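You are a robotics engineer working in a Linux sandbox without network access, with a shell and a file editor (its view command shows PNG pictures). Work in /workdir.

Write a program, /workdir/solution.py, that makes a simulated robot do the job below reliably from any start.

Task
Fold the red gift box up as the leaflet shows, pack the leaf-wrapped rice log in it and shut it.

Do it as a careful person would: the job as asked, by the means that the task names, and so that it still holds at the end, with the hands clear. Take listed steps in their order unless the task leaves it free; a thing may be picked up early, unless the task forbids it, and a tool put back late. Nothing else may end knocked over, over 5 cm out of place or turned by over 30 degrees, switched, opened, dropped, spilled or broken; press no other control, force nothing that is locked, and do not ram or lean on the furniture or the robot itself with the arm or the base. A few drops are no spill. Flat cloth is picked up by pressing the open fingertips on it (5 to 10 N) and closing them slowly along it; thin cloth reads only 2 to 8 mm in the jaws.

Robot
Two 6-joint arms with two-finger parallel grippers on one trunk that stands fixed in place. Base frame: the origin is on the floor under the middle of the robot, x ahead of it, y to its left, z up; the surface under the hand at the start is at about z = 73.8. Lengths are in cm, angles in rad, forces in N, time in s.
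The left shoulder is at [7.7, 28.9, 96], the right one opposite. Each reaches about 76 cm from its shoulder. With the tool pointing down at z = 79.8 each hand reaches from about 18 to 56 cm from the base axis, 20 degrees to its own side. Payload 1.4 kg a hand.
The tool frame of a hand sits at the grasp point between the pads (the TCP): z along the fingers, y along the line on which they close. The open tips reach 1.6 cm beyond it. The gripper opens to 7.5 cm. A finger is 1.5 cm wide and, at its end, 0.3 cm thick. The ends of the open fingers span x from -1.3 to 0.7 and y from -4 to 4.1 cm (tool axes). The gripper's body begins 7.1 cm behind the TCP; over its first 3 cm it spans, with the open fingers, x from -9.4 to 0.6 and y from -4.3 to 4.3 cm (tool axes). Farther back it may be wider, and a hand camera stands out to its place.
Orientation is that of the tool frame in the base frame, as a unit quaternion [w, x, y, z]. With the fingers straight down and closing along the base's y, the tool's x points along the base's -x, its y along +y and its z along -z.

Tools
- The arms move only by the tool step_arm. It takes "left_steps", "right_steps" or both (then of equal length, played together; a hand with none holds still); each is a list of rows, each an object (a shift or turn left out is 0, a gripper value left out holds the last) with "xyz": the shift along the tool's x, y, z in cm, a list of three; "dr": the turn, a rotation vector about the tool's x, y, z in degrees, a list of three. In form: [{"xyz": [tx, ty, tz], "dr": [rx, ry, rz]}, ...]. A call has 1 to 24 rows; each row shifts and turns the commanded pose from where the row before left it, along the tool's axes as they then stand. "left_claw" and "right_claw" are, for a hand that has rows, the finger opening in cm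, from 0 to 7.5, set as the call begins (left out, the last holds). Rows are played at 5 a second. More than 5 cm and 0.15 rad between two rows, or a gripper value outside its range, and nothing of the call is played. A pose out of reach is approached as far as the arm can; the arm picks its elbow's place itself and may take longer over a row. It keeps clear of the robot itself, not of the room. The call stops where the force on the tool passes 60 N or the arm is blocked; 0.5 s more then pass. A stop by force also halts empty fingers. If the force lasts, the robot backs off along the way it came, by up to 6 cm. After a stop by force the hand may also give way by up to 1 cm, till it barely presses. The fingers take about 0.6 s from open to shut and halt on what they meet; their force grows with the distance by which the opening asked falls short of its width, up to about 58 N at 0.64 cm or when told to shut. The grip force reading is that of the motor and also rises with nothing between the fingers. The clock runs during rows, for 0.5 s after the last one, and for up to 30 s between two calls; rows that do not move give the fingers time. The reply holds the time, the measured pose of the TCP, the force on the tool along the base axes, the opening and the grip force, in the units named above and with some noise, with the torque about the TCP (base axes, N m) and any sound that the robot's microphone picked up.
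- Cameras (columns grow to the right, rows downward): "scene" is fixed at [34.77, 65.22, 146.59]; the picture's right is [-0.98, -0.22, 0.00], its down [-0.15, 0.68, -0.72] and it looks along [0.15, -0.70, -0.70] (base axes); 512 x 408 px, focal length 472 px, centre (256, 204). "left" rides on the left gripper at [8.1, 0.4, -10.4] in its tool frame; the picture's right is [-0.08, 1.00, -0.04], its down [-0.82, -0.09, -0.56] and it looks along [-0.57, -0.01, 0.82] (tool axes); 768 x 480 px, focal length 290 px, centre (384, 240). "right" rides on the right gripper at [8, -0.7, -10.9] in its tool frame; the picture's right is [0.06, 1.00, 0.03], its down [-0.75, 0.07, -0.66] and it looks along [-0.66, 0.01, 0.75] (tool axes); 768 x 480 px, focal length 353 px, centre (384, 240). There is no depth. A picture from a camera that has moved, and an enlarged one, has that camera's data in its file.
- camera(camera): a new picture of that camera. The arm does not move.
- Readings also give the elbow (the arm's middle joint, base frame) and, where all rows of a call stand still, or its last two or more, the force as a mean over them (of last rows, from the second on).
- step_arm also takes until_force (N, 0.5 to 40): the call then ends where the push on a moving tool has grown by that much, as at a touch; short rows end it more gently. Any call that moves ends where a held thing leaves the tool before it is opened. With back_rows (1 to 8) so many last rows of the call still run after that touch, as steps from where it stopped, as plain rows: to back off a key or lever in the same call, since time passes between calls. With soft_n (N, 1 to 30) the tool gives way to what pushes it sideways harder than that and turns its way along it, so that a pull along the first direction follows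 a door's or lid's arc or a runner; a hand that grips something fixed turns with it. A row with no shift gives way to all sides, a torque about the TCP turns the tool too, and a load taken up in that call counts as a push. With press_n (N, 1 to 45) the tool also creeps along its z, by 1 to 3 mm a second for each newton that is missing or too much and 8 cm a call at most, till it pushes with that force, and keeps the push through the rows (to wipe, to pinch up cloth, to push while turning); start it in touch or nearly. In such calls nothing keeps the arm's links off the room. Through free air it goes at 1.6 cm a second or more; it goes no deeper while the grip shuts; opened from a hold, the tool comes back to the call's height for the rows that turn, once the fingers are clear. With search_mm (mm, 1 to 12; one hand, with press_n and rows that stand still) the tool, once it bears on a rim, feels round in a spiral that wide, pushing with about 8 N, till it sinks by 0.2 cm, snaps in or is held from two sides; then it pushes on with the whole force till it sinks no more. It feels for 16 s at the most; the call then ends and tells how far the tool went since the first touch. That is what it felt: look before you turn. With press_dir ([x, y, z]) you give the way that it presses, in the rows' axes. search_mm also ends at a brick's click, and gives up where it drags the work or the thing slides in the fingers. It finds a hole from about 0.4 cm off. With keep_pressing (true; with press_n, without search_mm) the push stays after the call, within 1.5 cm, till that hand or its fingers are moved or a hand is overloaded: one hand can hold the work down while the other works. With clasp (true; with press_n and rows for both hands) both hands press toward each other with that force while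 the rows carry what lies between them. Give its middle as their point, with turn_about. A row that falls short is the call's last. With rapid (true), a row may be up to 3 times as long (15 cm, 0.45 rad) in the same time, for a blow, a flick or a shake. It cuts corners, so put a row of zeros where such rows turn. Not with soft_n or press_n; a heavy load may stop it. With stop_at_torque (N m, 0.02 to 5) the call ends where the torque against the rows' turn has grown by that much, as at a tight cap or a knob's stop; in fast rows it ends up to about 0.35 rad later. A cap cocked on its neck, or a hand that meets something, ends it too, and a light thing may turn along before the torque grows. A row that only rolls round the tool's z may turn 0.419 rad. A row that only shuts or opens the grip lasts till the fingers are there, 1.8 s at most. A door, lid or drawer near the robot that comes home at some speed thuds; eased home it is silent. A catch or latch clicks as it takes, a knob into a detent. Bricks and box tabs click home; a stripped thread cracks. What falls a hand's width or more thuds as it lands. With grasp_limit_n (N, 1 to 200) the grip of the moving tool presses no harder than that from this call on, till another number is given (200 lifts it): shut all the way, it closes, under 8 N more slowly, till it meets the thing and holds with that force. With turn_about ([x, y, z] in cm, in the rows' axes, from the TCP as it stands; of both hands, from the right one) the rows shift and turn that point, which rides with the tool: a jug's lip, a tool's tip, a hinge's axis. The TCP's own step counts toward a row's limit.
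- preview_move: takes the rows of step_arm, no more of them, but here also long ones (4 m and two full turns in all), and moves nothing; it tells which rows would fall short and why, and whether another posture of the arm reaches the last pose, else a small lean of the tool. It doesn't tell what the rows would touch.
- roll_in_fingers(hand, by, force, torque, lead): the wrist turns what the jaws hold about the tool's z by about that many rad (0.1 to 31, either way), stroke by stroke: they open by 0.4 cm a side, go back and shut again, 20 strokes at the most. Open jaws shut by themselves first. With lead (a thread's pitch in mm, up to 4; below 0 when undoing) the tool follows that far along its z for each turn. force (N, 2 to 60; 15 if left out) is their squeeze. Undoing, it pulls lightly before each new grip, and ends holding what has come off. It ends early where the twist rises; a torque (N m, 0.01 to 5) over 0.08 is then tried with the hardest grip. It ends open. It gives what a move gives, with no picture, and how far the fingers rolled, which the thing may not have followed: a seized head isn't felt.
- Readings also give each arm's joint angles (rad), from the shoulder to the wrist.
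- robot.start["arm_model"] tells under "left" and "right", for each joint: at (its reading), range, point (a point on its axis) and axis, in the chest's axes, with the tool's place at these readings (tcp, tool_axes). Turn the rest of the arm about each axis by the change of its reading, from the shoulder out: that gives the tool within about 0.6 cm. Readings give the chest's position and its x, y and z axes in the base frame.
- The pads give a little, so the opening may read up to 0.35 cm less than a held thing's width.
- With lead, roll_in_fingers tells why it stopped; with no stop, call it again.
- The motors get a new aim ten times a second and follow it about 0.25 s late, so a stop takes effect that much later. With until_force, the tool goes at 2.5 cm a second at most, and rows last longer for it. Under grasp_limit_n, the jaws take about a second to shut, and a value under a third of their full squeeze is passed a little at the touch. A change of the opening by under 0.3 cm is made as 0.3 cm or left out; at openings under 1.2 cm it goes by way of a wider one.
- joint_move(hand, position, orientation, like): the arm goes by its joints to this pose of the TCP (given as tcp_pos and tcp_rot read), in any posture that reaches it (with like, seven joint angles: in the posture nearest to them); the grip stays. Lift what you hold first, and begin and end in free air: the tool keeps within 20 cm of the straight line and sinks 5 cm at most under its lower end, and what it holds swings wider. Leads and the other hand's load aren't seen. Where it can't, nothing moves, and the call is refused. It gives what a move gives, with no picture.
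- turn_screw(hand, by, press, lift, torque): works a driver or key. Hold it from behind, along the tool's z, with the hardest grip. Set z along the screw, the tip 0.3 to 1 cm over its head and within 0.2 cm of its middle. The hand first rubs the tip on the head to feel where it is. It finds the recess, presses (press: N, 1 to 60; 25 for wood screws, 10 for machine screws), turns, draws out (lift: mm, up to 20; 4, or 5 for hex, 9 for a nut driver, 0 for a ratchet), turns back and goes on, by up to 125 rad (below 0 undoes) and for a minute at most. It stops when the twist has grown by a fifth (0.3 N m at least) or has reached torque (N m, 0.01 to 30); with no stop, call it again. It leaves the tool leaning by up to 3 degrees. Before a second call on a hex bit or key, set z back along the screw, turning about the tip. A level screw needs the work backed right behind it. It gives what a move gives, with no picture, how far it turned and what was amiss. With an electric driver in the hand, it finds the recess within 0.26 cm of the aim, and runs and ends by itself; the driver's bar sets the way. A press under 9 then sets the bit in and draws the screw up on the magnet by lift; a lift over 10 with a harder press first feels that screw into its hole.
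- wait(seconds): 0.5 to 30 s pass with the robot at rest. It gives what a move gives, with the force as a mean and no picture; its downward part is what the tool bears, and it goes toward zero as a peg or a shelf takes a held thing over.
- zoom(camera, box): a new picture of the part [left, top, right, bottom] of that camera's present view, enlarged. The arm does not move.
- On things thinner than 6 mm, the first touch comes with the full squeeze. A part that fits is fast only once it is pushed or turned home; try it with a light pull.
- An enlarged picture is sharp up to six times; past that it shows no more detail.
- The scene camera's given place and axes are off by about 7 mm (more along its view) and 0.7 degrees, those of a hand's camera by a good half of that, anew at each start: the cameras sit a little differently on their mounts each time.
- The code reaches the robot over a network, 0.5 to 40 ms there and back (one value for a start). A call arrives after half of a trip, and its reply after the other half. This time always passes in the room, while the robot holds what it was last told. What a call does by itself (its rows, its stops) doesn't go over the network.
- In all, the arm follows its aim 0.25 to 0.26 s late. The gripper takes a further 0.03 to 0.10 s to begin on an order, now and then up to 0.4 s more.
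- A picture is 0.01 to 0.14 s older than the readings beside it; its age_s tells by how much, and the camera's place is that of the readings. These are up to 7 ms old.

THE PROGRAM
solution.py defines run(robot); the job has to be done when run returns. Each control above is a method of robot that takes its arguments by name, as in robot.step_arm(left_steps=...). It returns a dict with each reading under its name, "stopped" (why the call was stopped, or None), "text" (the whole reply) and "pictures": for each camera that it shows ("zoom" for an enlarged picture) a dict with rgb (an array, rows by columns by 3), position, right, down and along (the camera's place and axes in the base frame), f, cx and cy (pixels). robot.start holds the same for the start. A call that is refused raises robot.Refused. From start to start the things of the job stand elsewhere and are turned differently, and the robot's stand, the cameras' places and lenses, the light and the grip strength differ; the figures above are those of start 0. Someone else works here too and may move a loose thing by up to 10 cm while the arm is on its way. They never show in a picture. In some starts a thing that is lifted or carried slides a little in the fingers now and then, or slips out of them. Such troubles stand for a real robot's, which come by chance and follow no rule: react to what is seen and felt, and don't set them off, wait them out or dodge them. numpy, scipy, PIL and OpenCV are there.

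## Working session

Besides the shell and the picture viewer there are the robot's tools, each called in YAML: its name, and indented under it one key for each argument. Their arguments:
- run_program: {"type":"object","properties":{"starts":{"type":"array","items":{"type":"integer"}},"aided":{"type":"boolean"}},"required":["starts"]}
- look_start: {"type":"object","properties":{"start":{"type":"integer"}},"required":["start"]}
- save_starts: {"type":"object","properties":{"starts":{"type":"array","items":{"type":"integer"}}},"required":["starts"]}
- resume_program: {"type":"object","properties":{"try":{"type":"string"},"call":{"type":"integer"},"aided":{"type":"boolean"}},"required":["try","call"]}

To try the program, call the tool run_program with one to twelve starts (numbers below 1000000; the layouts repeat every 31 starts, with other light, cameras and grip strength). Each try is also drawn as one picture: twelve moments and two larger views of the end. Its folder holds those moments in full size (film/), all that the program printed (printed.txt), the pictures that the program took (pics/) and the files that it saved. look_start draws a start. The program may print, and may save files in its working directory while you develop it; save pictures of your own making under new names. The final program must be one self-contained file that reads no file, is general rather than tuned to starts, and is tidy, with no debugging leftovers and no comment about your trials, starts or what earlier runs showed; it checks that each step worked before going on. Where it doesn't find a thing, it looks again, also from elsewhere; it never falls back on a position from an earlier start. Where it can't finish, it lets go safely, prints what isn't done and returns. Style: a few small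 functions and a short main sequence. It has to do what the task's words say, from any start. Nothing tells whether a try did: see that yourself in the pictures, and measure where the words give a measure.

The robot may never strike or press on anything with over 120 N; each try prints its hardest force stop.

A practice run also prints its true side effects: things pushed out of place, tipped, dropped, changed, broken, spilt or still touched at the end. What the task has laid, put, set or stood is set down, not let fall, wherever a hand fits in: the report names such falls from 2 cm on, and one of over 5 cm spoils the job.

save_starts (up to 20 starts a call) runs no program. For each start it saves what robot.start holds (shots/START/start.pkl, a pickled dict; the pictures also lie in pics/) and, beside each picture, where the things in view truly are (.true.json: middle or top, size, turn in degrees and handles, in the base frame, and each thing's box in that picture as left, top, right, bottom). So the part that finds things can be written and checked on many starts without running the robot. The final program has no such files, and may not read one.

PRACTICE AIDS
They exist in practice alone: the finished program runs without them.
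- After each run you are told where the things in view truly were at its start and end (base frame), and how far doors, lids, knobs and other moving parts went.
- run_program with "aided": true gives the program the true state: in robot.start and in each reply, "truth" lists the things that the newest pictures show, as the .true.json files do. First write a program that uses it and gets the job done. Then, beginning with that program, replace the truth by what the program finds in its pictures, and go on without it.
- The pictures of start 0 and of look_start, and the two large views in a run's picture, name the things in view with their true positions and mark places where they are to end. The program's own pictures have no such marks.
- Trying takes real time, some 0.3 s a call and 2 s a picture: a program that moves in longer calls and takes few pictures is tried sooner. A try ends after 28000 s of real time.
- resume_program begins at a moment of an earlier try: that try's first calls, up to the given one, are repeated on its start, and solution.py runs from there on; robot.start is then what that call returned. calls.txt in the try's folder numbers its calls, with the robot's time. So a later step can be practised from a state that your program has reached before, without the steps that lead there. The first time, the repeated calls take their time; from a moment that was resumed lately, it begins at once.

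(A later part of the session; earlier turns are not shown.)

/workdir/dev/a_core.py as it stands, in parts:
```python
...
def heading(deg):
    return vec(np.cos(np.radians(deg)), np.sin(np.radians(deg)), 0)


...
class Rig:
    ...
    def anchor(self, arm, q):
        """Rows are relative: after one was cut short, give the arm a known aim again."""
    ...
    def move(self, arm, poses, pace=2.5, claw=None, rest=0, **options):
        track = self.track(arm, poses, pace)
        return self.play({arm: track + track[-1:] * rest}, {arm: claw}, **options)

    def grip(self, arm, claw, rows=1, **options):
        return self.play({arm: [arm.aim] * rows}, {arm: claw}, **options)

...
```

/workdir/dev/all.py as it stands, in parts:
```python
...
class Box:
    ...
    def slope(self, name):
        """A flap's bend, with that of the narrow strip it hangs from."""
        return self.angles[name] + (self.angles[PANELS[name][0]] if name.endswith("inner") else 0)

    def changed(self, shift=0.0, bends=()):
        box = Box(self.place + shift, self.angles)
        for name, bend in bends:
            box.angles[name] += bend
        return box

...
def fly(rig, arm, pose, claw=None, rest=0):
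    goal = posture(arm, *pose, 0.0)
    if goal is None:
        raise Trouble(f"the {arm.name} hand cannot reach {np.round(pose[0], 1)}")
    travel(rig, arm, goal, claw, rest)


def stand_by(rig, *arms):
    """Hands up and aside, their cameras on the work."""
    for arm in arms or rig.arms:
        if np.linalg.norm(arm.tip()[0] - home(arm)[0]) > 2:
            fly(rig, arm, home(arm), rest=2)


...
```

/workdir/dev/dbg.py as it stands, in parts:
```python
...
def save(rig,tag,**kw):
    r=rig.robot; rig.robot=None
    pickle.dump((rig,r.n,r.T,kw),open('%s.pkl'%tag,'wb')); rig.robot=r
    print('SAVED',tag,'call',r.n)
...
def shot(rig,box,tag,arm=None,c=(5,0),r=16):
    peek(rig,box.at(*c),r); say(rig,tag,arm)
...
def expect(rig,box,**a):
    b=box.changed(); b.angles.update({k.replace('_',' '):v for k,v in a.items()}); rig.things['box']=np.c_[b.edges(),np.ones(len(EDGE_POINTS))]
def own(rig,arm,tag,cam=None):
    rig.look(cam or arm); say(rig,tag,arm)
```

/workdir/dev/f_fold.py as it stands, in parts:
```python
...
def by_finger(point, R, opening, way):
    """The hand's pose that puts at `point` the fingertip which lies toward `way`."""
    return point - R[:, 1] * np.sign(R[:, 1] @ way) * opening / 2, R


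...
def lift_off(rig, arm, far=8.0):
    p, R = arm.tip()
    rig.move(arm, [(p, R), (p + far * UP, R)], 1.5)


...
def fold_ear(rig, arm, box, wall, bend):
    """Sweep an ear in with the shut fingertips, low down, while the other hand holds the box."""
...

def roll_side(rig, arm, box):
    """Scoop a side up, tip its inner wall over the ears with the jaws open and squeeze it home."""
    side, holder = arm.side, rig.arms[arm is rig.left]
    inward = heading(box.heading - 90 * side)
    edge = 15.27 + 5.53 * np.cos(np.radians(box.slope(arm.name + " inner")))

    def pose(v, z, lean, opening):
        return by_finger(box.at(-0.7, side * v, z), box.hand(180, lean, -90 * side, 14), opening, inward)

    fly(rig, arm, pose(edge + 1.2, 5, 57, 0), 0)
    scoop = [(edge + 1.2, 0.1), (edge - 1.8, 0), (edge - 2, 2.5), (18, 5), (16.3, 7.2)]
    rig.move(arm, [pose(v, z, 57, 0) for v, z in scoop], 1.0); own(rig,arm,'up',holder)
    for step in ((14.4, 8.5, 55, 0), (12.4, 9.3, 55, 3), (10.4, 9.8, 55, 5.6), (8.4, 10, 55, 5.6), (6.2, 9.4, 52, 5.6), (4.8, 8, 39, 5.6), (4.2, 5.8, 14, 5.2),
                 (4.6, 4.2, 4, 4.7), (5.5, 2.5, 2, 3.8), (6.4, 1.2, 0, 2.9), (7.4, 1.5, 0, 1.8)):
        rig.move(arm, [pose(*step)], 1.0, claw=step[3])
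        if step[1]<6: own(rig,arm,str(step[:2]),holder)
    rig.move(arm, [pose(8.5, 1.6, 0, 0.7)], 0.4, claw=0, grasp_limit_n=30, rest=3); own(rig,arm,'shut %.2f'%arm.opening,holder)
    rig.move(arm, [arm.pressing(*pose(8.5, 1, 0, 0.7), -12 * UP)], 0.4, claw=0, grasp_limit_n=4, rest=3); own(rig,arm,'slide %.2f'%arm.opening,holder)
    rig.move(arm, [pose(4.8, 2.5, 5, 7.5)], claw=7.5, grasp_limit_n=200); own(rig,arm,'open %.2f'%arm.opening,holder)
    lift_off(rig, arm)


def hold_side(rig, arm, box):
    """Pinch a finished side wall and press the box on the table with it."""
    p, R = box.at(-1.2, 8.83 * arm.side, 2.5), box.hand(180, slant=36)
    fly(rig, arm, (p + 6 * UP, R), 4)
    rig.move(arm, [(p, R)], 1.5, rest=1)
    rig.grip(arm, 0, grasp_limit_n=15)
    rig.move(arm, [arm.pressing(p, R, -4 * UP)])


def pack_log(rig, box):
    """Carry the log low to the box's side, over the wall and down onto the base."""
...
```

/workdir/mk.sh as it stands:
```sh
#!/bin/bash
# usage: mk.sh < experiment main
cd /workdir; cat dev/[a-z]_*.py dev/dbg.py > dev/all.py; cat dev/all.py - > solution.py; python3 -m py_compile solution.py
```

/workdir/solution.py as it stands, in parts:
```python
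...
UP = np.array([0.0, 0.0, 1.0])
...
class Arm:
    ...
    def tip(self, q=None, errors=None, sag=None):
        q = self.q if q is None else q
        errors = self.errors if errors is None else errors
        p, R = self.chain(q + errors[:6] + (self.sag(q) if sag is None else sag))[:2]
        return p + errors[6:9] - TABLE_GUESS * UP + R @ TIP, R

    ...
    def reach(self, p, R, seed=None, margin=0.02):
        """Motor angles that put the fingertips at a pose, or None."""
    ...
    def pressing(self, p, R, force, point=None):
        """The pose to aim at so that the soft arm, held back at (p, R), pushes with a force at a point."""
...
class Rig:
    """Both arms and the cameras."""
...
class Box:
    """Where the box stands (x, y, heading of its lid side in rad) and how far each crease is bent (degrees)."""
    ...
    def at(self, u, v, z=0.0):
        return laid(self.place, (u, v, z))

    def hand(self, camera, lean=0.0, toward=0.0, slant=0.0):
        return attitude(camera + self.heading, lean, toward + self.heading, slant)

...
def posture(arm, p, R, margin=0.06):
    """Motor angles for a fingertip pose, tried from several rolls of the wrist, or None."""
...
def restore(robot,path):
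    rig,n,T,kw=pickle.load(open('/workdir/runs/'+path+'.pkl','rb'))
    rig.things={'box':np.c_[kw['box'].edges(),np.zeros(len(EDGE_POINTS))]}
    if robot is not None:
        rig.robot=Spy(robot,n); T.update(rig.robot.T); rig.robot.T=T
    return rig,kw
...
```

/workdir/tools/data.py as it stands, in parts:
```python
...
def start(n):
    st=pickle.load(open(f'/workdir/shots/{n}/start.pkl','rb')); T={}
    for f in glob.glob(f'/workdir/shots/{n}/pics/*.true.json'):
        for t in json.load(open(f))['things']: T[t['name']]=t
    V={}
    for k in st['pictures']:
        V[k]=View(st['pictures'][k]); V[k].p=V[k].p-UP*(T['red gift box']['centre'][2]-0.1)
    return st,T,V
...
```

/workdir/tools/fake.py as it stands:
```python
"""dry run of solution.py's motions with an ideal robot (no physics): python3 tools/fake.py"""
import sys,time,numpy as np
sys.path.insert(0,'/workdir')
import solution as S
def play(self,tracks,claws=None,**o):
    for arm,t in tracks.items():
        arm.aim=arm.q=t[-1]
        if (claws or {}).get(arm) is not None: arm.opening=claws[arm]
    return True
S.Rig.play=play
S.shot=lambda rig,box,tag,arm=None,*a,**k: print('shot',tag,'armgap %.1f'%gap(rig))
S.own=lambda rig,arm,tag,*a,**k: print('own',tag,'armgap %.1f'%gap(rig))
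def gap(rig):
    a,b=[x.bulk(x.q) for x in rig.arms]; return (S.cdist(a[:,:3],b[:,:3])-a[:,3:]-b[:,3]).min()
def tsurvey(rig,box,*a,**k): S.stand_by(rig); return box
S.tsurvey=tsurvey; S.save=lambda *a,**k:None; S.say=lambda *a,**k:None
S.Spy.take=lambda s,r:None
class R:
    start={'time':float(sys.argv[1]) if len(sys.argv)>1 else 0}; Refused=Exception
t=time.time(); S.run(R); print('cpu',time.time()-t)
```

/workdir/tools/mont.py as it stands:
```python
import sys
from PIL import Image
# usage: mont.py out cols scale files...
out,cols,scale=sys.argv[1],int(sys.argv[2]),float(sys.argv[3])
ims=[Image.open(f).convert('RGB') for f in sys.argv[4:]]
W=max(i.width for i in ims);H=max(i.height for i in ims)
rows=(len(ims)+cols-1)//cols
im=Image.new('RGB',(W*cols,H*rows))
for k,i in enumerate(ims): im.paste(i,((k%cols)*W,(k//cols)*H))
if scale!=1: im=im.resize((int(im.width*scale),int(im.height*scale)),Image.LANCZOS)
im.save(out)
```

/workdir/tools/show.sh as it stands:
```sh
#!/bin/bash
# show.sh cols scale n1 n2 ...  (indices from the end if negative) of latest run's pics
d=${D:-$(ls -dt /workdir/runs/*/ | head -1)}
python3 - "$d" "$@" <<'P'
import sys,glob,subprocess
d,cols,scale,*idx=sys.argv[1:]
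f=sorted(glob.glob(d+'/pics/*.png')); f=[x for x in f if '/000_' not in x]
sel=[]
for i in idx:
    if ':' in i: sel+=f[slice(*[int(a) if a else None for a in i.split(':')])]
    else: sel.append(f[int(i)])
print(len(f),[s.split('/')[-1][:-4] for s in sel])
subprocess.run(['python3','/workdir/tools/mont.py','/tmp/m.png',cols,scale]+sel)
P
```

```bash
cd /workdir && head -c 2600 runs/054_start0/printed.txt; tools/show.sh 3 0.55 1 3 4 5 6 7
```

```text
#392 before tip [ 24.54 -27.64  19.68] aim [ 25.99 -27.    21.  ] F [1. 0. 0.] box [41.8, 4.7, 73.9] 1 t0 F=87 B=89? lid=-28? tuck=13? eFL=89 eFR=86 eBL=89 eBR=75? oL=90 tL=85 iL=94 iR=15
#393 after tip [ 25.92 -27.05  20.88] aim [ 25.99 -27.    21.  ] F [-1. -0. -3.] box [41.8, 4.7, 73.9] 1 t0 F=87 B=89? lid=-28? tuck=13? eFL=89 eFR=86 eBL=89 eBR=75? oL=90 tL=85 iL=94 iR=15
time: 627.5
left_tcp_pos: [26.23, 28.96, 97.17]
left_tcp_rot: [0.22, 0.449, 0.864, -0.062]
left_contact_force: [0.8, -0.7, 0.3]
left_moment: [0.02, 0.0, 0.04]
left_grip_width: 7.44
left_grip_force: 0.1
left_joint angles: [-0.044, -0.494, 0.0, 2.238, 1.066, 1.246, -0.949]
left_elbow: [-4.5, 29.5, 119.21]
right_tcp_pos: [25.45, -26.9, 97.16]
right_tcp_rot: [0.224, -0.422, 0.874, 0.084]
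right_contact_force: [-1.1, -0.5, -2.7]
right_moment: [-0.03, -0.01, 0.07]
right_grip_width: 4.05
right_grip_force: 0.1
right_joint angles: [0.037, -0.527, 0.0, 2.258, 1.049, 1.241, -0.801]
right_elbow: [-5.3, -30.4, 118.8]
chest position: [0.01, 0.0, 96.0]
chest axes: [[1.0, 0.0, 0.0], [0.0, 1.0, 0.0], [0.0, 0.0, 1.0]]
#398 held tip [40.59 12.69  2.26] aim [38.65 13.57  1.14] F [-2.  2.  2.] box [41.8, 4.9, 73.9] 1 t0 F=87 B=89 lid=-28 tuck=13 eFL=90 eFR=86 eBL=90 eBR=75 oL=90 tL=86 iL=95 iR=15?
#402 ear tip [45.54 -1.88  0.78] aim [45.87 -1.69  1.29] F [ 1. -1. -1.] box [41.8, 4.9, 73.9] 1 t0 F=87 B=89 lid=-28 tuck=13? eFL=90 eFR=92 eBL=90? eBR=150 oL=90 tL=86 iL=95? iR=15
#404 ear done tip [ 43.89 -12.39   5.81] aim [ 44.26 -12.44   6.2 ] F [-2.  2. -1.] box [41.8, 4.9, 73.9] 1 t0 F=87 B=89 lid=-28? tuck=13? eFL=90 eFR=86 eBL=90 eBR=87 oL=90 tL=86 iL=95 iR=15
#407 up tip [ 41.77 -12.63   6.89] aim [ 41.8  -12.38   7.2 ] F [ 2.  1. -5.] box [41.8, 4.9, 74.0] 1 t1 F=87 B=89 lid=-28? tuck=13? eFL=90 eFR=86 eBL=90 eBR=87 oL=90 tL=86 iL=94 oR=27 tR=8 iR=27
#415 (4.2, 5.8) tip [41.43 -3.18  5.56] aim [41.48 -2.81  5.17] F [-3. -4.  0.] box [41.8, 5.0, 73.9] 1 t0 F=87 B=89 lid=-28? tuck=13? eFL=90 eFR=90 eBL=90 eBR=90 oL=90 tL=86 iL=95 oR=90 tR=18 iR=77
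#417 (4.6, 4.2) tip [41.51 -3.31  4.42] aim [41.49 -3.04  4.03] F [-3. -4.  2.] box [41.8, 5.0, 73.9] 1 t0 F=87 B=89 lid=-28? tuck=13? eFL=90 eFR=90 eBL=90 eBR=90 oL=90 tL=86 iL=95 oR=90 tR=17 iR=100
#419 (5.5, 2.5) tip [41.63 -3.34  2.88] aim [41.5  -3.49  2.43] F [ 0. -1.  3.] box [41.8, 5.0, 73.9] 1 t0 F=87 B=89 lid=-28? tuck=13? eFL=90 eFR=89 eBL=90 eBR=89 oL=90 tL=86 iL=95 oR=90 tR=15 iR=123
#421 (6.4, 1.2) tip [41.7  -3.62  1.85] aim [41.52 -3.94  1.2 ] F [1. 0. 2.] box [41.8, 5.0, 73.9] 1 t0 F=87 B=89 lid=-28? tuck=13? eFL=90 eFR=90 eBL=90 eBR=90 oL=9024 ['460_left', '466_right', '469_left', '478_left', '480_left', '482_left']
```

View /tmp/m.png

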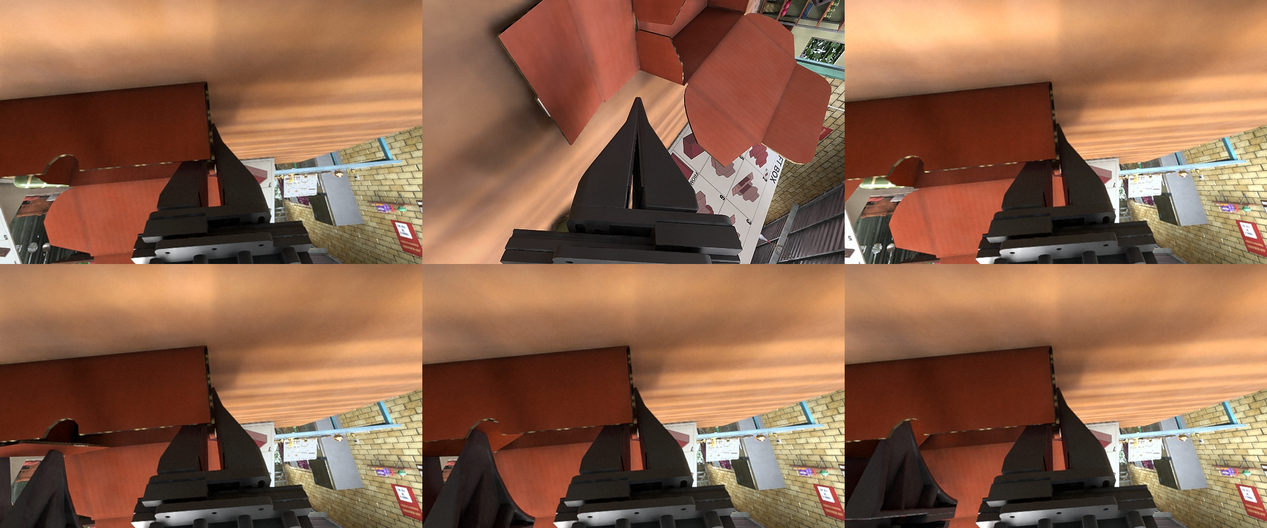

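```bash
cd /workdir
cat > /tmp/t.py <<'E'
import sys; sys.path.insert(0,'/workdir')
from solution import *
rig,kw=restore(None,'052_start0/s'); box=kw['box']; L,Rt=rig.arms
p,R=box.at(-1.2,8.83,2.5),box.hand(180,slant=36)
L.aim=posture(L,p,R); print(L.limits.T); print(L.aim)
print(L.reach(*L.pressing(p,R,-4*UP),L.aim))
rig,kw=restore(None,'054_start0/l')
for a in rig.arms: print(a.tip()[0]-a.tip(a.aim)[0], a.q-a.aim)
rig,kw=restore(None,'051_start0/h')
for a in rig.arms: print(a.tip()[0]-a.tip(a.aim)[0], a.q,a.aim)
E
python3 /tmp/t.py
```

```text
[[-2.58 -1.54  0.03 -1.54  0.03 -2.06]
 [ 3.02  2.06  3.05  1.54  3.11  2.06]]
[ 0.6   0.37  2.37 -0.22  1.95  0.49]
[ 0.6   0.39  2.38 -0.18  1.94  0.49]
[-0.05  0.02  0.03] [ 0.    0.   -0.    0.    0.01  0.01]
[ 0.04 -0.24  0.23] [-0.02  0.01 -0.02  0.02 -0.01 -0.03]
[ 0.09 -0.25 -0.02] [-0.04 -0.5   2.25  1.06  1.23 -0.95] [-0.05 -0.51  2.26  1.06  1.23 -0.96]
[1.51 0.81 1.38] [0.67 0.7  1.73 0.31 1.82 0.6 ] [0.67 0.72 1.74 0.34 1.8  0.59]
```

```bash
cd /workdir && python3 - <<'E'
s=open('dev/f_fold.py').read()
a=s.index('def roll_side'); b=s.index('def hold_side')
s=s[:a]+'''def at_side(arm, box, v, z, lean=57, opening=0):
    """The hand's pose that puts its inner fingertip at a point of the plane in which its side of the box rolls up."""
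    return by_finger(box.at(-0.7, arm.side * v, z), box.hand(180, lean, -90 * arm.side, 14), opening,
                     heading(box.heading - 90 * arm.side))


def crease_side(rig, arm, box):
    """Scoop a side up against the ears and iron its top strip flat on them."""
    holder = rig.arms[arm is rig.left]
    edge = 15.27 + 5.53 * np.cos(np.radians(box.slope(arm.name + " inner")))
    fly(rig, arm, at_side(arm, box, edge + 1.2, 5), 0)
    way = [(edge + 1.2, 0.1), (edge - 1.8, 0), (edge - 2, 2.5), (18, 5), (16.3, 7.2), (14.4, 8.5), (12.4, 9.3), (10, 9)]
    rig.move(arm, [at_side(arm, box, *step) for step in way], 1.0); own(rig,arm,'up',holder)
    for step in ((9.3, 7), (8.5, 6.6), (7.6, 6.0)):
        rig.move(arm, [at_side(arm, box, *step)], 0.7); own(rig,arm,str(step),holder)
    rig.move(arm, [arm.pressing(*at_side(arm, box, 7.4, 5.5), -4 * UP)], 0.7, rest=15); own(rig,arm,'iron',holder)
    rig.move(arm, [at_side(arm, box, *step) for step in ((8, 7), (13, 8), (16, 6))], 1.0); own(rig,arm,'back',holder)


def lock_side(rig, arm, box):
    """Tip the inner wall over the ears with the jaws open, squeeze it home and stroke it down into its slot."""
    holder = rig.arms[arm is rig.left]
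    for step in ((13, 9.3, 55, 5.6), (10.4, 9.4, 55, 5.6), (8.4, 9.6, 55, 5.6), (6.2, 9.2, 52, 5.6), (4.8, 8, 39, 5.6), (4.2, 5.8, 14, 5.2),
                 (4.6, 4.2, 4, 4.7), (5.5, 2.5, 2, 3.8), (6.4, 1.4, 0, 2.9), (7.4, 2, 0, 1.8)):
        rig.move(arm, [at_side(arm, box, *step)], 1.0, claw=step[3])
        if step[1]<9: own(rig,arm,str(step[:2]),holder)
    rig.move(arm, [at_side(arm, box, 8.5, 2.2, 0, 0.7)], 0.4, claw=0, grasp_limit_n=30, rest=3); own(rig,arm,'shut %.2f'%arm.opening,holder)
    rig.move(arm, [arm.pressing(*at_side(arm, box, 8.5, 1, 0, 0.7), -12 * UP)], 0.4, claw=0, grasp_limit_n=4, rest=3); own(rig,arm,'slide %.2f g%.0f'%(arm.opening,rig.reply[arm.name+'_grip_force']),holder)
    rig.move(arm, [at_side(arm, box, 4.8, 2.5, 5, 7.5)], claw=7.5, grasp_limit_n=200); own(rig,arm,'open %.2f'%arm.opening,holder)
    lift_off(rig, arm)


'''+s[b:]
open('dev/f_fold.py','w').write(s)
E
cat > /tmp/main.py <<'E'
@guarded
def run(robot):
    rig,kw=restore(robot,'052_start0/s'); box=kw['box']; L,Rt=rig.arms
    if robot.start['time']>0: rig.anchor(Rt,Rt.aim)
    hold_side(rig,L,box)
    fold_ear(rig,Rt,box,'back',160)
    save(rig,'h',box=box,centre=kw['centre'])
    crease_side(rig,Rt,box); lock_side(rig,Rt,box)
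    stand_by(rig,Rt); rig.grip(L,4,grasp_limit_n=200); lift_off(rig,L)
    box=tsurvey(rig,box,['right outer','right top','right inner'],'s')
    save(rig,'s',box=box,centre=kw['centre'])
    if robot.start['time']>0 and box.angles['right outer']>85:
        pack_log(rig,box)
        box=tsurvey(rig,box,[],'l')
        save(rig,'l',box=box,centre=kw['centre'])
E
./mk.sh < /tmp/main.py && python3 tools/fake.py
```

```text
own ear armgap 7.1
own up armgap 13.9
own (9.3, 7) armgap 13.5
own (8.5, 6.6) armgap 12.9
own (7.6, 6.0) armgap 12.2
own iron armgap 13.4
own back armgap 20.3
own (4.8, 8) armgap 8.8
own (4.2, 5.8) armgap 7.0
own (4.6, 4.2) armgap 5.8
own (5.5, 2.5) armgap 5.3
own (6.4, 1.4) armgap 5.0
own (7.4, 2) armgap 5.5
own shut 0.00 armgap 6.0
own slide 0.00 g0 armgap 6.5
own open 7.50 armgap 7.1
cpu 0.1391584873199463
```

resume_program:
  try: "052_start0"
  call: 392
  aided: true

```text
start 0: the program ran to its end; ended at 725 s after 73 calls; force stops 0; side effects: none; picture: runs/055_start0/film.png
truly, at the start (base frame, cm): red gift box middle [42.1, 5.6, 73.9], turned -86.0 degrees; leaf-wrapped rice log middle [56.2, -11.8, 76.0], turned -72.0 degrees; red gift box inside top [42.5, 5.6, 74.0], turned -86.0 degrees; red gift box left front ear middle [33.7, 16.1, 73.9], turned to -0.0 degrees (shut 90.0, open 0.0); red gift box front wall middle [34.2, 5.1, 73.9], turned to -0.0 degrees (shut 90.0, open 0.0); red gift box right inner wall middle [43.2, -12.4, 73.9], turned to -0.0 degrees (shut 90.0, open 0.0); red gift box right wall top middle [43.1, -9.4, 73.9], turned to -0.0 degrees (shut 90.0, open 0.0); red gift box left outer wall middle [41.4, 17.5, 73.9], turned to -0.0 degrees (shut 90.0, open 0.0); red gift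 box right front ear middle [35.1, -5.9, 73.9], turned to -0.0 degrees (shut 90.0, open 0.0); red gift box left wall top middle [41.2, 20.6, 73.9], turned to -0.0 degrees (shut 90.0, open 0.0); red gift box right outer wall middle [42.9, -6.3, 73.9], turned to -0.0 degrees (shut 90.0, open 0.0); red gift box left inner wall middle [41.0, 23.6, 73.9], turned to -0.0 degrees (shut 90.0, open 0.0); red gift box left back ear middle [49.2, 17.1, 73.9], turned to -0.0 degrees (shut 90.0, open 0.0); red gift box back wall middle [50.1, 6.1, 73.9], turned to -0.0 degrees (shut 90.0, open 0.0); red gift box right back ear middle [50.6, -5.0, 73.9], turned to -0.0 degrees (shut 90.0, open 0.0); filter chamber middle [44.2, -40.7, 76.5], turned -90.0 degrees
truly, at the end (base frame, cm): red gift box middle [41.9, 5.0, 73.8], turned -88.0 degrees; leaf-wrapped rice log middle [41.6, 4.8, 76.1], turned -1.0 degrees; red gift box left wall top middle [41.7, 13.9, 79.6], turned to 86.6 degrees (shut 90.0, open 0.0); red gift box left outer wall middle [41.7, 14.1, 76.7], turned to 89.5 degrees (shut 90.0, open 0.0); red gift box left inner wall middle [41.7, 13.6, 76.8], turned to 92.6 degrees (shut 90.0, open 0.0); red gift box left lid wing middle [49.3, 15.6, 84.0], turned to -0.5 degrees (shut 90.0, open 0.0); filter chamber middle [44.2, -40.7, 76.5], turned -90.0 degrees; glass with sweet milk middle [31.6, -50.5, 78.0], turned -86.0 degrees; red gift box front wall middle [36.8, 4.9, 76.7], turned to 89.1 degrees (shut 90.0, open 0.0); red gift box right wall top middle [42.2, -3.9, 79.6], turned to 87.8 degrees (shut 90.0, open 0.0); red gift box right front ear middle [39.3, -3.9, 76.6], turned to 89.4 degrees (shut 90.0, open 0.0); red gift box right outer wall middle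 [42.2, -4.1, 76.7], turned to 89.5 degrees (shut 90.0, open 0.0); red gift box right inner wall middle [42.2, -3.6, 76.8], turned to 91.5 degrees (shut 90.0, open 0.0); red gift box right lid wing middle [49.9, -5.1, 84.0], turned to -0.4 degrees (shut 90.0, open 0.0); red gift box lid middle [49.6, 5.2, 83.9], turned to -28.3 degrees (shut 90.0, open 0.0); red gift box tuck flap middle [52.7, 5.3, 90.7], turned to 13.2 degrees (shut 90.0, open 0.0)
truly, parts that move: red gift box left front ear turns from 90 (shut) to 0 (open) degrees: -0 at the start, -0 to 89.8 on the way, 89.4 at the end; red gift box front wall turns from 90 (shut) to 0 (open) degrees: -0 at the start, -0 to 89.1 on the way, 89.1 at the end; red gift box right inner wall turns from 90 (shut) to 0 (open) degrees: -0 at the start, -0 to 104.1 on the way, 91.5 at the end; red gift box right wall top turns from 90 (shut) to 0 (open) degrees: -0 at the start, -0.2 to 103.4 on the way, 87.8 at the end; red gift box left outer wall turns from 90 (shut) to 0 (open) degrees: -0 at the start, -0 to 90.3 on the way, 89.5 at the end; red gift box right front ear turns from 90 (shut) to 0 (open) degrees: -0 at the start, -0 to 93.4 on the way, 89.4 at the end; red gift box left wall top turns from 90 (shut) to 0 (open) degrees: -0 at the start, -0 to 87.3 on the way, 86.6 at the end; red gift box right outer wall turns from 90 (shut) to 0 (open) degrees: -0 at the start, -0 to 90.5 on the way, 89.5 at the end
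. -5.  1.] box [41.9, 5.1, 73.9] 2 t0 F=87 B=89 lid=-28 tuck=13? eFL=90 eFR=90 eBL=90? eBR=90 oL=90 tL=86 iL=94? oR=90 tR=60 iR=32
#426 (4.6, 4.2) tip [41.48 -2.91  4.59] aim [41.49 -3.04  4.03] F [-7. -7.  2.] box [41.9, 5.1, 73.9] 2 t0 F=87 B=89 lid=-28 tuck=13? eFL=90 eFR=90 eBL=90? eBR=90 oL=90 tL=86 iL=94? oR=90 tR=78 iR=33
#428 (5.5, 2.5) tip [41.53 -3.3   3.02] aim [41.5  -3.49  2.43] F [-5. -5.  2.] box [41.9, 5.1, 73.9] 2 t0 F=87 B=89 lid=-28 tuck=13? eFL=90 eFR=90 eBL=90? eBR=90 oL=90 tL=86 iL=94? oR=90 tR=103 iR=33
#430 (6.4, 1.4) tip [41.73 -3.71  2.19] aim [41.52 -3.94  1.4 ] F [-3. -2.  5.] box [41.9, 5.1, 73.9] 2 t0 F=87 B=89 lid=-28 tuck=13? eFL=90 eFR=90 eBL=90? eBR=90 oL=90 tL=86 iL=94? oR=90 tR=103 iR=48
#432 (7.4, 2) tip [41.72 -4.07  2.18] aim [41.53 -4.39  2.  ] F [1. 2. 0.] box [41.8, 5.2, 73.9] 2 t0 F=87 B=89 lid=-28 tuck=13? eFL=90 eFR=89 eBL=90? eBR=89 oL=90 tL=87 iL=94? oR=90 tR=101 iR=63
   !! call 433 None ['heard: click']
#434 shut 0.75 tip [41.73 -4.61  2.23] aim [41.55 -4.94  2.2 ] F [4. 3. 2.] box [41.8, 5.1, 73.9] 2 t0 F=87 B=89 lid=-28 tuck=13? eFL=90 eFR=89 eBL=90? eBR=89 oL=90 tL=87 iL=94? oR=90 tR=74 iR=104
   !! call 435 None ['heard: click']
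#436 slide 0.65 g7 tip [41.51 -4.77  1.73] aim [38.42 -7.3  -2.12] F [-1.  1. 15.] box [41.8, 5.1, 73.9] 2 t0 F=88 B=89 lid=-28 tuck=13? eFL=90 eFR=89 eBL=90? eBR=89 oL=90 tL=87 iL=94? oR=90 tR=88 iR=92
#438 open 7.46 tip [41.28 -4.98  1.92] aim [41.54 -4.63  2.17] F [ 1.  3. -2.] box [41.8, 5.1, 73.9] 2 t0 F=89 B=89 lid=-28 tuck=13? eFL=90 eFR=89 eBL=90? eBR=89 oL=90 tL=87 iL=94? oR=90 tR=88 iR=92
   !! call 441 None ["left hand out of reach, approached as far as the arm can: row 1 (row 1: the arm can't take that pose from this posture; short by 0.0 cm and 0.07 rad)"]
#447 [42.08  4.19] 2.1 box [41.9, 5.0, 73.9] 2 t0 F=89 B=89? lid=-28 tuck=13? eFL=89? eFR=89 eBL=90? eBR=89? oL=90 tL=87 iL=93 oR=90 tR=88 iR=92
SAVED s call 447
#457 over 4.62 tip [41.71  4.16  7.87] aim [42.04  4.83  8.72] F [-2. -2. -2.] box [41.9, 5.0, 73.9] 2 t0 F=89 B=89 lid=-28 tuck=13 eFL=89? eFR=89 eBL=90? eBR=89 oL=90 tL=87 iL=93? oR=90? tR=88 iR=92
#459 down 4.60 tip [41.86  4.54  1.65] aim [42.04  4.83  1.32] F [-0.  0.  2.] box [41.9, 5.0, 73.8] 2 t0 F=89 B=89 lid=-28 tuck=13 eFL=89? eFR=89 eBL=90? eBR=89? oL=90 tL=87 iL=93? oR=90 tR=88 iR=92
#465 [42.14  4.08] 2.2 box [41.9, 5.0, 73.8] 2 t0 F=89 B=89? lid=-28 tuck=13? eFL=89? eFR=89 eBL=90? eBR=89? oL=90 tL=87 iL=93 oR=90 tR=88 iR=92
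SAVED l call 465
```

```bash
cd /workdir && head -14 runs/055_start0/printed.txt | sed 's/lid=.*iL=9.?\?//' | cut -c1-220
```

```text
#401 ear tip [45.63 -1.81  0.69] aim [46.09 -1.59  1.29] F [ 1. -0. -1.] box [41.8, 4.9, 73.9] 1 t0 F=87 B=89  iR=15
SAVED h call 402
#406 up tip [41.74 -6.23  9.2 ] aim [41.59 -6.08  9.  ] F [-0. -1.  2.] box [41.8, 4.9, 73.9] 1 t0 F=87 B=89  oR=71 tR=8 iR=26
#408 (9.3, 7) tip [41.69 -5.54  7.26] aim [41.57 -5.38  7.  ] F [-2. -2.  5.] box [41.8, 4.9, 73.9] 1 t0 F=87 B=89  oR=83 tR=5 iR=21
#410 (8.5, 6.6) tip [41.55 -4.81  6.75] aim [41.54 -4.58  6.6 ] F [-1. -1.  2.] box [41.8, 4.9, 73.9] 1 t0 F=87 B=89  oR=90 tR=6 iR=19
#412 (7.6, 6.0) tip [41.66 -4.33  6.65] aim [41.51 -3.69  6.  ] F [-5. -7.  8.] box [41.8, 5.1, 73.9] 2 t0 F=87 B=89  oR=90 tR=14 iR=23
#414 iron tip [41.69 -3.91  6.09] aim [40.61 -4.31  3.56] F [-1. -4.  6.] box [41.9, 5.1, 73.9] 2 t0 F=87 B=89  oR=90 tR=56 iR=26
#416 back tip [ 41.61 -12.1    6.1 ] aim [ 41.79 -12.08   6.  ] F [-2.  1.  1.] box [41.9, 5.1, 73.9] 2 t0 F=87 B=89  oR=50 tR=30 iR=16
#422 (4.8, 8) tip [41.57 -3.18  6.23] aim [41.49 -3.06  6.23] F [-6. -2.  1.] box [41.9, 5.1, 73.9] 2 t0 F=87 B=89  oR=87 tR=45 iR=25
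#424 (4.2, 5.8) tip [41.45 -2.94  5.55] aim [41.48 -2.81  5.17] F [-7. -5.  1.] box [41.9, 5.1, 73.9] 2 t0 F=87 B=89  oR=90 tR=60 iR=32
#426 (4.6, 4.2) tip [41.48 -2.91  4.59] aim [41.49 -3.04  4.03] F [-7. -7.  2.] box [41.9, 5.1, 73.9] 2 t0 F=87 B=89  oR=90 tR=78 iR=33
#428 (5.5, 2.5) tip [41.53 -3.3   3.02] aim [41.5  -3.49  2.43] F [-5. -5.  2.] box [41.9, 5.1, 73.9] 2 t0 F=87 B=89  oR=90 tR=103 iR=33
#430 (6.4, 1.4) tip [41.73 -3.71  2.19] aim [41.52 -3.94  1.4 ] F [-3. -2.  5.] box [41.9, 5.1, 73.9] 2 t0 F=87 B=89  oR=90 tR=103 iR=48
#432 (7.4, 2) tip [41.72 -4.07  2.18] aim [41.53 -4.39  2.  ] F [1. 2. 0.] box [41.8, 5.2, 73.9] 2 t0 F=87 B=89  oR=90 tR=101 iR=63
```

View /workdir/runs/055_start0/l.png

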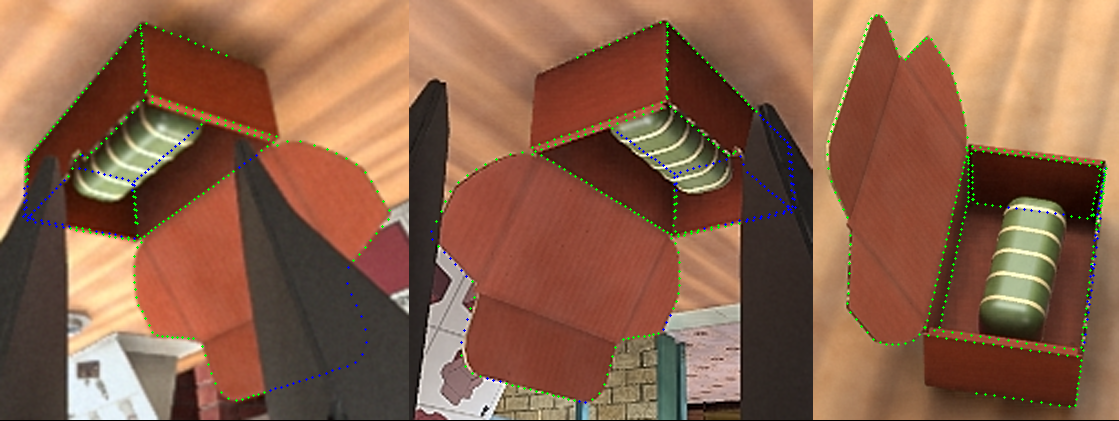

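```bash
cd /workdir && cat > dev/g_lid.py <<'E'

# ------------------------------------------------------------------ the lid

def at_wing(arm, box, v, ahead, opening):
    """The hand's pose beside the upright lid, with its front fingertip `ahead` of the lid's plane."""
    return by_finger(box.at(5.15 - ahead, arm.side * v, 11), box.hand(90 * arm.side, slant=62), opening, -heading(box.heading))


def work_wing(rig, arm, box, steps):
    for step in steps:
        rig.move(arm, [at_wing(arm, box, *step)], 1.0, claw=step[2])


def hold_lid(rig, arm, box):
    """Gather the lid upright by a wing and pinch that."""
    ahead = 3.75 + 6 * np.tan(np.radians(box.angles["lid"]))
    fly(rig, arm, at_wing(arm, box, 16, ahead, 7.5), 7.5)
    work_wing(rig, arm, box, [(7, ahead, 7.5), (7, 2, 4), (7, 0, 0)])


def fold_wing(rig, arm, box):
    """Sweep a wing round from behind with the jaws open and squeeze it onto the lid; the jaws stay there."""
    fly(rig, arm, at_wing(arm, box, 16, -1.5, 5.2), 5.2)
    for step in [(12, -1.5, 5.2), (11.6, 1.5, 5.2), (10.4, 3, 5.2), (8.3, 3.7, 5.2), (5.6, 3.2, 4.4), (5.4, 1.8, 2.3), (5.4, 0.9, 1.0)]:
        work_wing(rig, arm, box, [step]); shot(rig,box,'%s %.2f'%(step,arm.opening),arm)


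def leave_wing(rig, arm, box):
    work_wing(rig, arm, box, [(6, 2.6, 3.6), (16, 2.6, 3.6)])


def on_tuck(box, lid, tuck, lean, off=0.0):
    """The left hand's pose with its shut fingertips on the outside of the tuck flap, for given bends of lid and flap."""
    u, z, _ = 9.96 * heading(90 + lid) + 3.2 * heading(90 + lid + tuck) + (0.2 + off) * heading(lid + tuck)
    return box.at(5.15 + u, 2.5, 5.8 + z), box.hand(90, lean, 0, 10)


def fold_tuck(rig, box, bend):
    arm, first = rig.left, box.angles["tuck"]
    way = [on_tuck(box, 0, tuck, np.interp(tuck, [0, 120], [-15, 35])) for tuck in np.linspace(first, bend, 9)]
    fly(rig, arm, on_tuck(box, 0, first, -15, 2.5), 0)
    rig.move(arm, way, 1.0, rest=10); shot(rig,box,'tuck',arm)
    rig.move(arm, way[:3:-1] + [(way[4][0] + 5 * UP, None)], 1.5)


def tuck_in(rig, box):
    """Lead the tuck flap behind the front wall with one fingertip, which bends it and lowers the lid at once."""
    arm, lid, tuck = rig.left, box.angles["lid"], box.angles["tuck"]
    way = [*np.linspace((lid, tuck), (30, 105), 6), (45, 114), (55, 114), (62, 113), (68, 110)]
    leans = np.interp(np.sum(way, 1), [40, 170], [-10, 45])
    fly(rig, arm, on_tuck(box, lid, tuck, leans[0], 3), 0)
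    for step, lean in zip(way, leans):
        rig.move(arm, [on_tuck(box, *step, lean)], 0.8); shot(rig,box,str(step),arm,(0,0))
    rig.move(arm, [(arm.tip()[0] + 2 * UP - 2 * heading(box.heading), None)]); shot(rig,box,'off',arm,(0,0))
    lift_off(rig, arm, 6)


def press_lid(rig, box):
    arm = rig.left
    way = [(box.at(5.15 - 8 * np.sin(lid), 2.5, 6 + 8 * np.cos(lid)), box.hand(90, slant=10)) for lid in np.radians([20, 40, 60, 75, 90])]
    fly(rig, arm, way[0], 0)
    rig.move(arm, way + [arm.pressing(*way[-1], -4 * UP)], 0.8, rest=30); shot(rig,box,'pressed',arm,(0,0))
    lift_off(rig, arm)
E
cat > /tmp/main.py <<'E'
@guarded
def run(robot):
    rig,kw=restore(robot,'055_start0/l'); box=kw['box']; L,Rt=rig.arms
    hold_lid(rig,Rt,box); shot(rig,box,'held',Rt); expect(rig,box,lid=0)
    fold_tuck(rig,box,115); expect(rig,box,lid=0,tuck=60)
    fold_wing(rig,L,box)
    leave_wing(rig,Rt,box)
    fold_wing(rig,Rt,box)
    rig.grip(Rt,None,20)
    leave_wing(rig,L,box); leave_wing(rig,Rt,box)
    box=box.changed(0,[('tuck',47)])
    box=tsurvey(rig,box,['lid','tuck','left wing','right wing'],'w')
    save(rig,'w',box=box,centre=kw['centre'])
    tuck_in(rig,box); expect(rig,box,lid=60,tuck=105)
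    press_lid(rig,box)
    box=tsurvey(rig,box,['lid','tuck'],'z')
E
./mk.sh < /tmp/main.py && python3 tools/fake.py
```

```text
shot held armgap 34.0
TROUBLE the left hand cannot reach [49.1  6.8 19.5] [('run', 1257), ('fold_tuck', 1149), ('fly', 769)]
cpu 0.05063581466674805
```

```bash
cd /workdir && cat > /tmp/t.py <<'E'
import sys; sys.path.insert(0,'/workdir')
from solution import *
rig,kw=restore(None,'055_start0/l'); box=kw['box']; L,Rt=rig.arms
for x in (39,42,45):
  b=Box((x,4,0),box.angles)
  for lid,tuck,off in ((0,13,2.5),(0,40,0),(0,60,3),(0,90,0),(0,120,0),(-28,60,3),(30,105,0),(68,110,0)):
    p=on_tuck(b,lid,tuck,0,off)[0]
    out=[]
    for slant in (10,25):
        ok=[l for l in range(-30,70,5) if posture(L,p,b.hand(90,l,0,slant)) is not None]
        out.append((ok[0],ok[-1]) if ok else None)
    print(x,lid,tuck,p,out)
E
python3 /tmp/t.py
```

```text
39 0 13 [46.06  6.5  19.49] [(0, 65), (-10, 65)]
39 0 40 [42.25  6.5  18.34] [(-10, 65), (-20, 65)]
39 0 60 [42.98  6.5  20.13] [(-5, 65), (-15, 65)]
39 0 90 [40.95  6.5  15.96] [(-15, 65), (-25, 65)]
39 0 120 [41.28  6.5  14.33] [(-15, 65), (-25, 65)]
39 -28 60 [49.84  6.5  19.  ] [(5, 65), (-5, 65)]
39 30 105 [36.77  6.5  12.3 ] [(-25, 65), (-30, 65)]
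39 68 110 [34.6   6.5   6.34] [(-30, 65), (-30, 60)]
42 0 13 [49.06  6.5  19.49] [(0, 65), (-5, 65)]
42 0 40 [45.25  6.5  18.34] [(-5, 65), (-15, 65)]
42 0 60 [45.98  6.5  20.13] [(0, 65), (-10, 65)]
42 0 90 [43.95  6.5  15.96] [(-10, 65), (-20, 65)]
42 0 120 [44.28  6.5  14.33] [(-10, 65), (-20, 65)]
42 -28 60 [52.84  6.5  19.  ] [(10, 65), (0, 65)]
42 30 105 [39.77  6.5  12.3 ] [(-20, 65), (-30, 65)]
42 68 110 [37.6   6.5   6.34] [(-30, 65), (-30, 60)]
45 0 13 [52.06  6.5  19.49] [(5, 65), (0, 65)]
45 0 40 [48.25  6.5  18.34] [(0, 65), (-10, 65)]
45 0 60 [48.98  6.5  20.13] [(5, 65), (-5, 65)]
45 0 90 [46.95  6.5  15.96] [(-5, 65), (-15, 65)]
45 0 120 [47.28  6.5  14.33] [(-5, 65), (-15, 65)]
45 -28 60 [55.84  6.5  19.  ] [(15, 65), (10, 65)]
45 30 105 [42.77  6.5  12.3 ] [(-15, 65), (-25, 65)]
45 68 110 [40.6   6.5   6.34] [(-25, 65), (-30, 60)]
```

```bash
cd /workdir && sed -i 's/box.hand(90, lean, 0, 10)/box.hand(90, lean, 0, 25)/; s/\[0, 120\], \[-15, 35\]/[60, 120], [5, 35]/; s/first, -15, 2.5/first, 5, 2.5/; s/\[40, 170\], \[-10, 45\]/[70, 170], [5, 45]/' dev/g_lid.py && ./mk.sh < /tmp/main.py && python3 tools/fake.py
```

```text
shot held armgap 34.0
shot tuck armgap 8.6
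shot (12, -1.5, 5.2) 5.20 armgap 18.4
shot (11.6, 1.5, 5.2) 5.20 armgap 18.0
shot (10.4, 3, 5.2) 5.20 armgap 16.9
shot (8.3, 3.7, 5.2) 5.20 armgap 14.7
shot (5.6, 3.2, 4.4) 4.40 armgap 12.0
shot (5.4, 1.8, 2.3) 2.30 armgap 11.7
shot (5.4, 0.9, 1.0) 1.00 armgap 11.7
shot (12, -1.5, 5.2) 5.20 armgap 16.8
shot (11.6, 1.5, 5.2) 5.20 armgap 16.4
shot (10.4, 3, 5.2) 5.20 armgap 15.3
shot (8.3, 3.7, 5.2) 5.20 armgap 13.1
shot (5.6, 3.2, 4.4) 4.40 armgap 10.3
shot (5.4, 1.8, 2.3) 2.30 armgap 10.1
shot (5.4, 0.9, 1.0) 1.00 armgap 10.1
shot [-28.3  60.2] armgap 31.1
shot [-16.64  69.16] armgap 29.5
shot [-4.98 78.12] armgap 28.1
shot [ 6.68 87.08] armgap 26.5
shot [18.34 96.04] armgap 25.6
shot [ 30. 105.] armgap 25.3
shot (45, 114) armgap 25.2
shot (55, 114) armgap 25.5
shot (62, 113) armgap 25.7
shot (68, 110) armgap 25.9
shot off armgap 25.2
shot pressed armgap 25.1
cpu 0.19364571571350098
```

resume_program:
  try: "055_start0"
  call: 465
  aided: true

```text
start 0: the program ran to its end; ended at 818 s after 84 calls; force stops 0; side effects: none; picture: runs/056_start0/film.png
truly, at the start (base frame, cm): red gift box middle [42.1, 5.6, 73.9], turned -86.0 degrees; leaf-wrapped rice log middle [56.2, -11.8, 76.0], turned -72.0 degrees; red gift box inside top [42.5, 5.6, 74.0], turned -86.0 degrees; red gift box left front ear middle [33.7, 16.1, 73.9], turned to -0.0 degrees (shut 90.0, open 0.0); red gift box front wall middle [34.2, 5.1, 73.9], turned to -0.0 degrees (shut 90.0, open 0.0); red gift box right inner wall middle [43.2, -12.4, 73.9], turned to -0.0 degrees (shut 90.0, open 0.0); red gift box right wall top middle [43.1, -9.4, 73.9], turned to -0.0 degrees (shut 90.0, open 0.0); red gift box left outer wall middle [41.4, 17.5, 73.9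], turned to -0.0 degrees (shut 90.0, open 0.0); red gift box right front ear middle [35.1, -5.9, 73.9], turned to -0.0 degrees (shut 90.0, open 0.0); red gift box left wall top middle [41.2, 20.6, 73.9], turned to -0.0 degrees (shut 90.0, open 0.0); red gift box right outer wall middle [42.9, -6.3, 73.9], turned to -0.0 degrees (shut 90.0, open 0.0); red gift box left inner wall middle [41.0, 23.6, 73.9], turned to -0.0 degrees (shut 90.0, open 0.0); red gift box left back ear middle [49.2, 17.1, 73.9], turned to -0.0 degrees (shut 90.0, open 0.0); red gift box back wall middle [50.1, 6.1, 73.9], turned to -0.0 degrees (shut 90.0, open 0.0); red gift box right back ear middle [50.6, -5.0, 73.9], turned to -0.0 degrees (shut 90.0, open 0.0); filter chamber middle [44.2, -40.7, 76.5], turned -90.0 degrees
truly, at the end (base frame, cm): red gift box middle [42.3, 5.2, 73.8], turned -92.0 degrees; leaf-wrapped rice log middle [41.5, 5.2, 76.1], turned -7.0 degrees; red gift box left lid wing middle [42.1, 13.1, 80.7], turned to 100.4 degrees (shut 90.0, open 0.0); red gift box tuck flap middle [36.5, 5.4, 85.6], turned to 24.2 degrees (shut 90.0, open 0.0); red gift box left wall top middle [42.5, 14.1, 79.6], turned to 86.6 degrees (shut 90.0, open 0.0); red gift box left outer wall middle [42.5, 14.3, 76.7], turned to 89.5 degrees (shut 90.0, open 0.0); red gift box left inner wall middle [42.5, 13.8, 76.8], turned to 92.6 degrees (shut 90.0, open 0.0); filter chamber middle [44.2, -40.7, 76.5], turned -90.0 degrees; glass with sweet milk middle [31.6, -50.5, 78.0], turned -86.0 degrees; red gift box lid middle [43.1, 5.2, 82.4], turned to 54.2 degrees (shut 90.0, open 0.0); red gift box front wall middle [37.1, 5.4, 76.7], turned to 89.8 degrees (shut 90.0, open 0.0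); red gift box right lid wing middle [41.6, -2.8, 80.7], turned to 96.0 degrees (shut 90.0, open 0.0); red gift box right wall top middle [42.0, -3.6, 79.6], turned to 87.8 degrees (shut 90.0, open 0.0); red gift box right outer wall middle [42.0, -3.9, 76.7], turned to 89.5 degrees (shut 90.0, open 0.0); red gift box right inner wall middle [42.0, -3.4, 76.8], turned to 91.5 degrees (shut 90.0, open 0.0); red gift box back wall middle [47.3, 5.1, 76.7], turned to 91.3 degrees (shut 90.0, open 0.0)
truly, parts that move: red gift box left front ear turns from 90 (shut) to 0 (open) degrees: -0 at the start, -0 to -0 on the way, -0 at the end; red gift box front wall turns from 90 (shut) to 0 (open) degrees: -0 at the start, -0 to 89.8 on the way, 89.8 at the end; red gift box right inner wall turns from 90 (shut) to 0 (open) degrees: -0 at the start, -0 to 104.1 on the way, 91.5 at the end; red gift box right wall top turns from 90 (shut) to 0 (open) degrees: -0 at the start, -0.2 to 103.4 on the way, 87.8 at the end; red gift box left outer wall turns from 90 (shut) to 0 (open) degrees: -0 at the start, -0 to 90.3 on the way, 89.5 at the end; red gift box right front ear turns from 90 (shut) to 0 (open) degrees: -0 at the start, -0 to 93.4 on the way, 89.4 at the end; red gift box left wall top turns from 90 (shut) to 0 (open) degrees: -0 at the start, -0 to 87.3 on the way, 86.6 at the end; red gift box right outer wall turns from 90 (shut) to 0 (open) degrees: -0 at the start, -0 to 90.5 on the way, 89.5 at the end
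 iR=92 wL=100 wR=96
#521 [-2.88 37.4 ] tip [45.65  7.   18.51] aim [45.4  7.  18.5] F [ 4. -2.  0.] box [41.3, 5.3, 73.8] 2 t0 F=90 B=91 tuck=25 eFL=89? eFR=89? eBL=90? eBR=90 oL=90 tL=87 iL=93 oR=90 tR=88 iR=92 wL=100 wR=96
#523 [ 5.34 54.3 ] tip [43.27  6.88 17.71] aim [42.96  6.91 17.51] F [ 3. -0.  1.] box [41.3, 5.3, 73.8] 2 t0 F=90 B=91 lid=11 tuck=27 eFL=89? eFR=89? eBL=90? eBR=90 oL=90 tL=87 iL=93 oR=90 tR=88 iR=92 wL=100 wR=96
#525 [13.56 71.2 ] tip [41.38  6.58 16.27] aim [41.05  6.84 15.97] F [ 8. -4.  2.] box [41.3, 5.3, 73.8] 2 t0 F=90 B=91 lid=24 tuck=27 eFL=89? eFR=89 eBL=90? eBR=90? oL=90 tL=87 iL=93 oR=90 tR=88 iR=92 wL=100 wR=96
#527 [21.78 88.1 ] tip [40.31  6.48 14.67] aim [39.78  6.79 14.14] F [ 6. -5.  2.] box [41.3, 5.3, 73.8] 2 t0 F=90 B=91 lid=35 tuck=27 eFL=89? eFR=89 eBL=90? eBR=90? oL=90 tL=87 iL=93 oR=90 tR=88 iR=92 wL=100 wR=96
#529 [ 30. 105.] tip [39.57  6.34 13.08] aim [39.17  6.76 12.3 ] F [-0. -1.  5.] box [41.6, 5.3, 73.9] 1 t0 F=90 B=91 lid=46 tuck=27 eFL=89? eFR=89 eBL=90? eBR=90? oL=90 tL=87 iL=93 oR=90 tR=88 iR=92 wL=100 wR=96
#531 (45, 114) tip [38.43  6.29 10.49] aim [38.18  6.73  9.92] F [2. 0. 6.] box [42.3, 5.2, 73.8] -2 t0 F=90 B=91 lid=64 tuck=27 eFL=89? eFR=89 eBL=90? eBR=90? oL=90 tL=87 iL=93 oR=90 tR=88 iR=92 wL=100 wR=96
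#533 (55, 114) tip [37.84  6.24  9.08] aim [37.59  6.7   8.4 ] F [-2.  5.  4.] box [42.3, 5.2, 73.9] -2 t0 F=90 B=91 lid=73 tuck=27 eFL=89? eFR=89 eBL=90? eBR=90? oL=90 tL=87 iL=93 oR=90 tR=88 iR=92 wL=100 wR=96
#535 (62, 113) tip [37.55  6.23  7.73] aim [37.29  6.69  7.3 ] F [ 0. -0.  4.] box [42.3, 5.2, 73.8] -2 t0 F=90 B=91 lid=81 tuck=27 eFL=89? eFR=89 eBL=90? eBR=90? oL=90 tL=87 iL=93 oR=90 tR=88 iR=92 wL=100 wR=96
#537 (68, 110) tip [37.44  6.16  6.91] aim [37.01  6.68  6.33] F [0. 2. 3.] box [42.3, 5.2, 73.8] -2 t0 F=90 B=91 lid=86 tuck=27 eFL=89? eFR=89 eBL=90? eBR=90? oL=90 tL=87 iL=93 oR=90 tR=88 iR=92 wL=100 wR=96
#539 off tip [35.59  5.77  9.2 ] aim [35.44  6.09  8.91] F [ 3.  0. -5.] box [42.3, 5.2, 73.8] -2 t0 F=90 B=91 lid=71 tuck=27 eFL=89? eFR=89 eBL=90? eBR=90? oL=90 tL=87 iL=93 oR=90 tR=88 iR=92 wL=100 wR=96
#544 pressed tip [39.11  6.79  6.31] aim [37.68  7.25  5.07] F [ 1. -0.  4.] box [42.3, 5.2, 73.8] -2 t0 F=90 B=91 lid=88 tuck=24 eFL=89? eFR=89 eBL=90? eBR=90? oL=90 tL=87 iL=93 oR=90 tR=88 iR=92 wL=100 wR=96
#549 [42.39  4.3 ] -1.0 box [42.3, 5.2, 73.8] -2 t0 F=90 B=91? lid=54 tuck=24 eFL=89? eFR=89 eBL=90? eBR=90? oL=90 tL=87 iL=93 oR=90 tR=88 iR=92? wL=100 wR=96
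```

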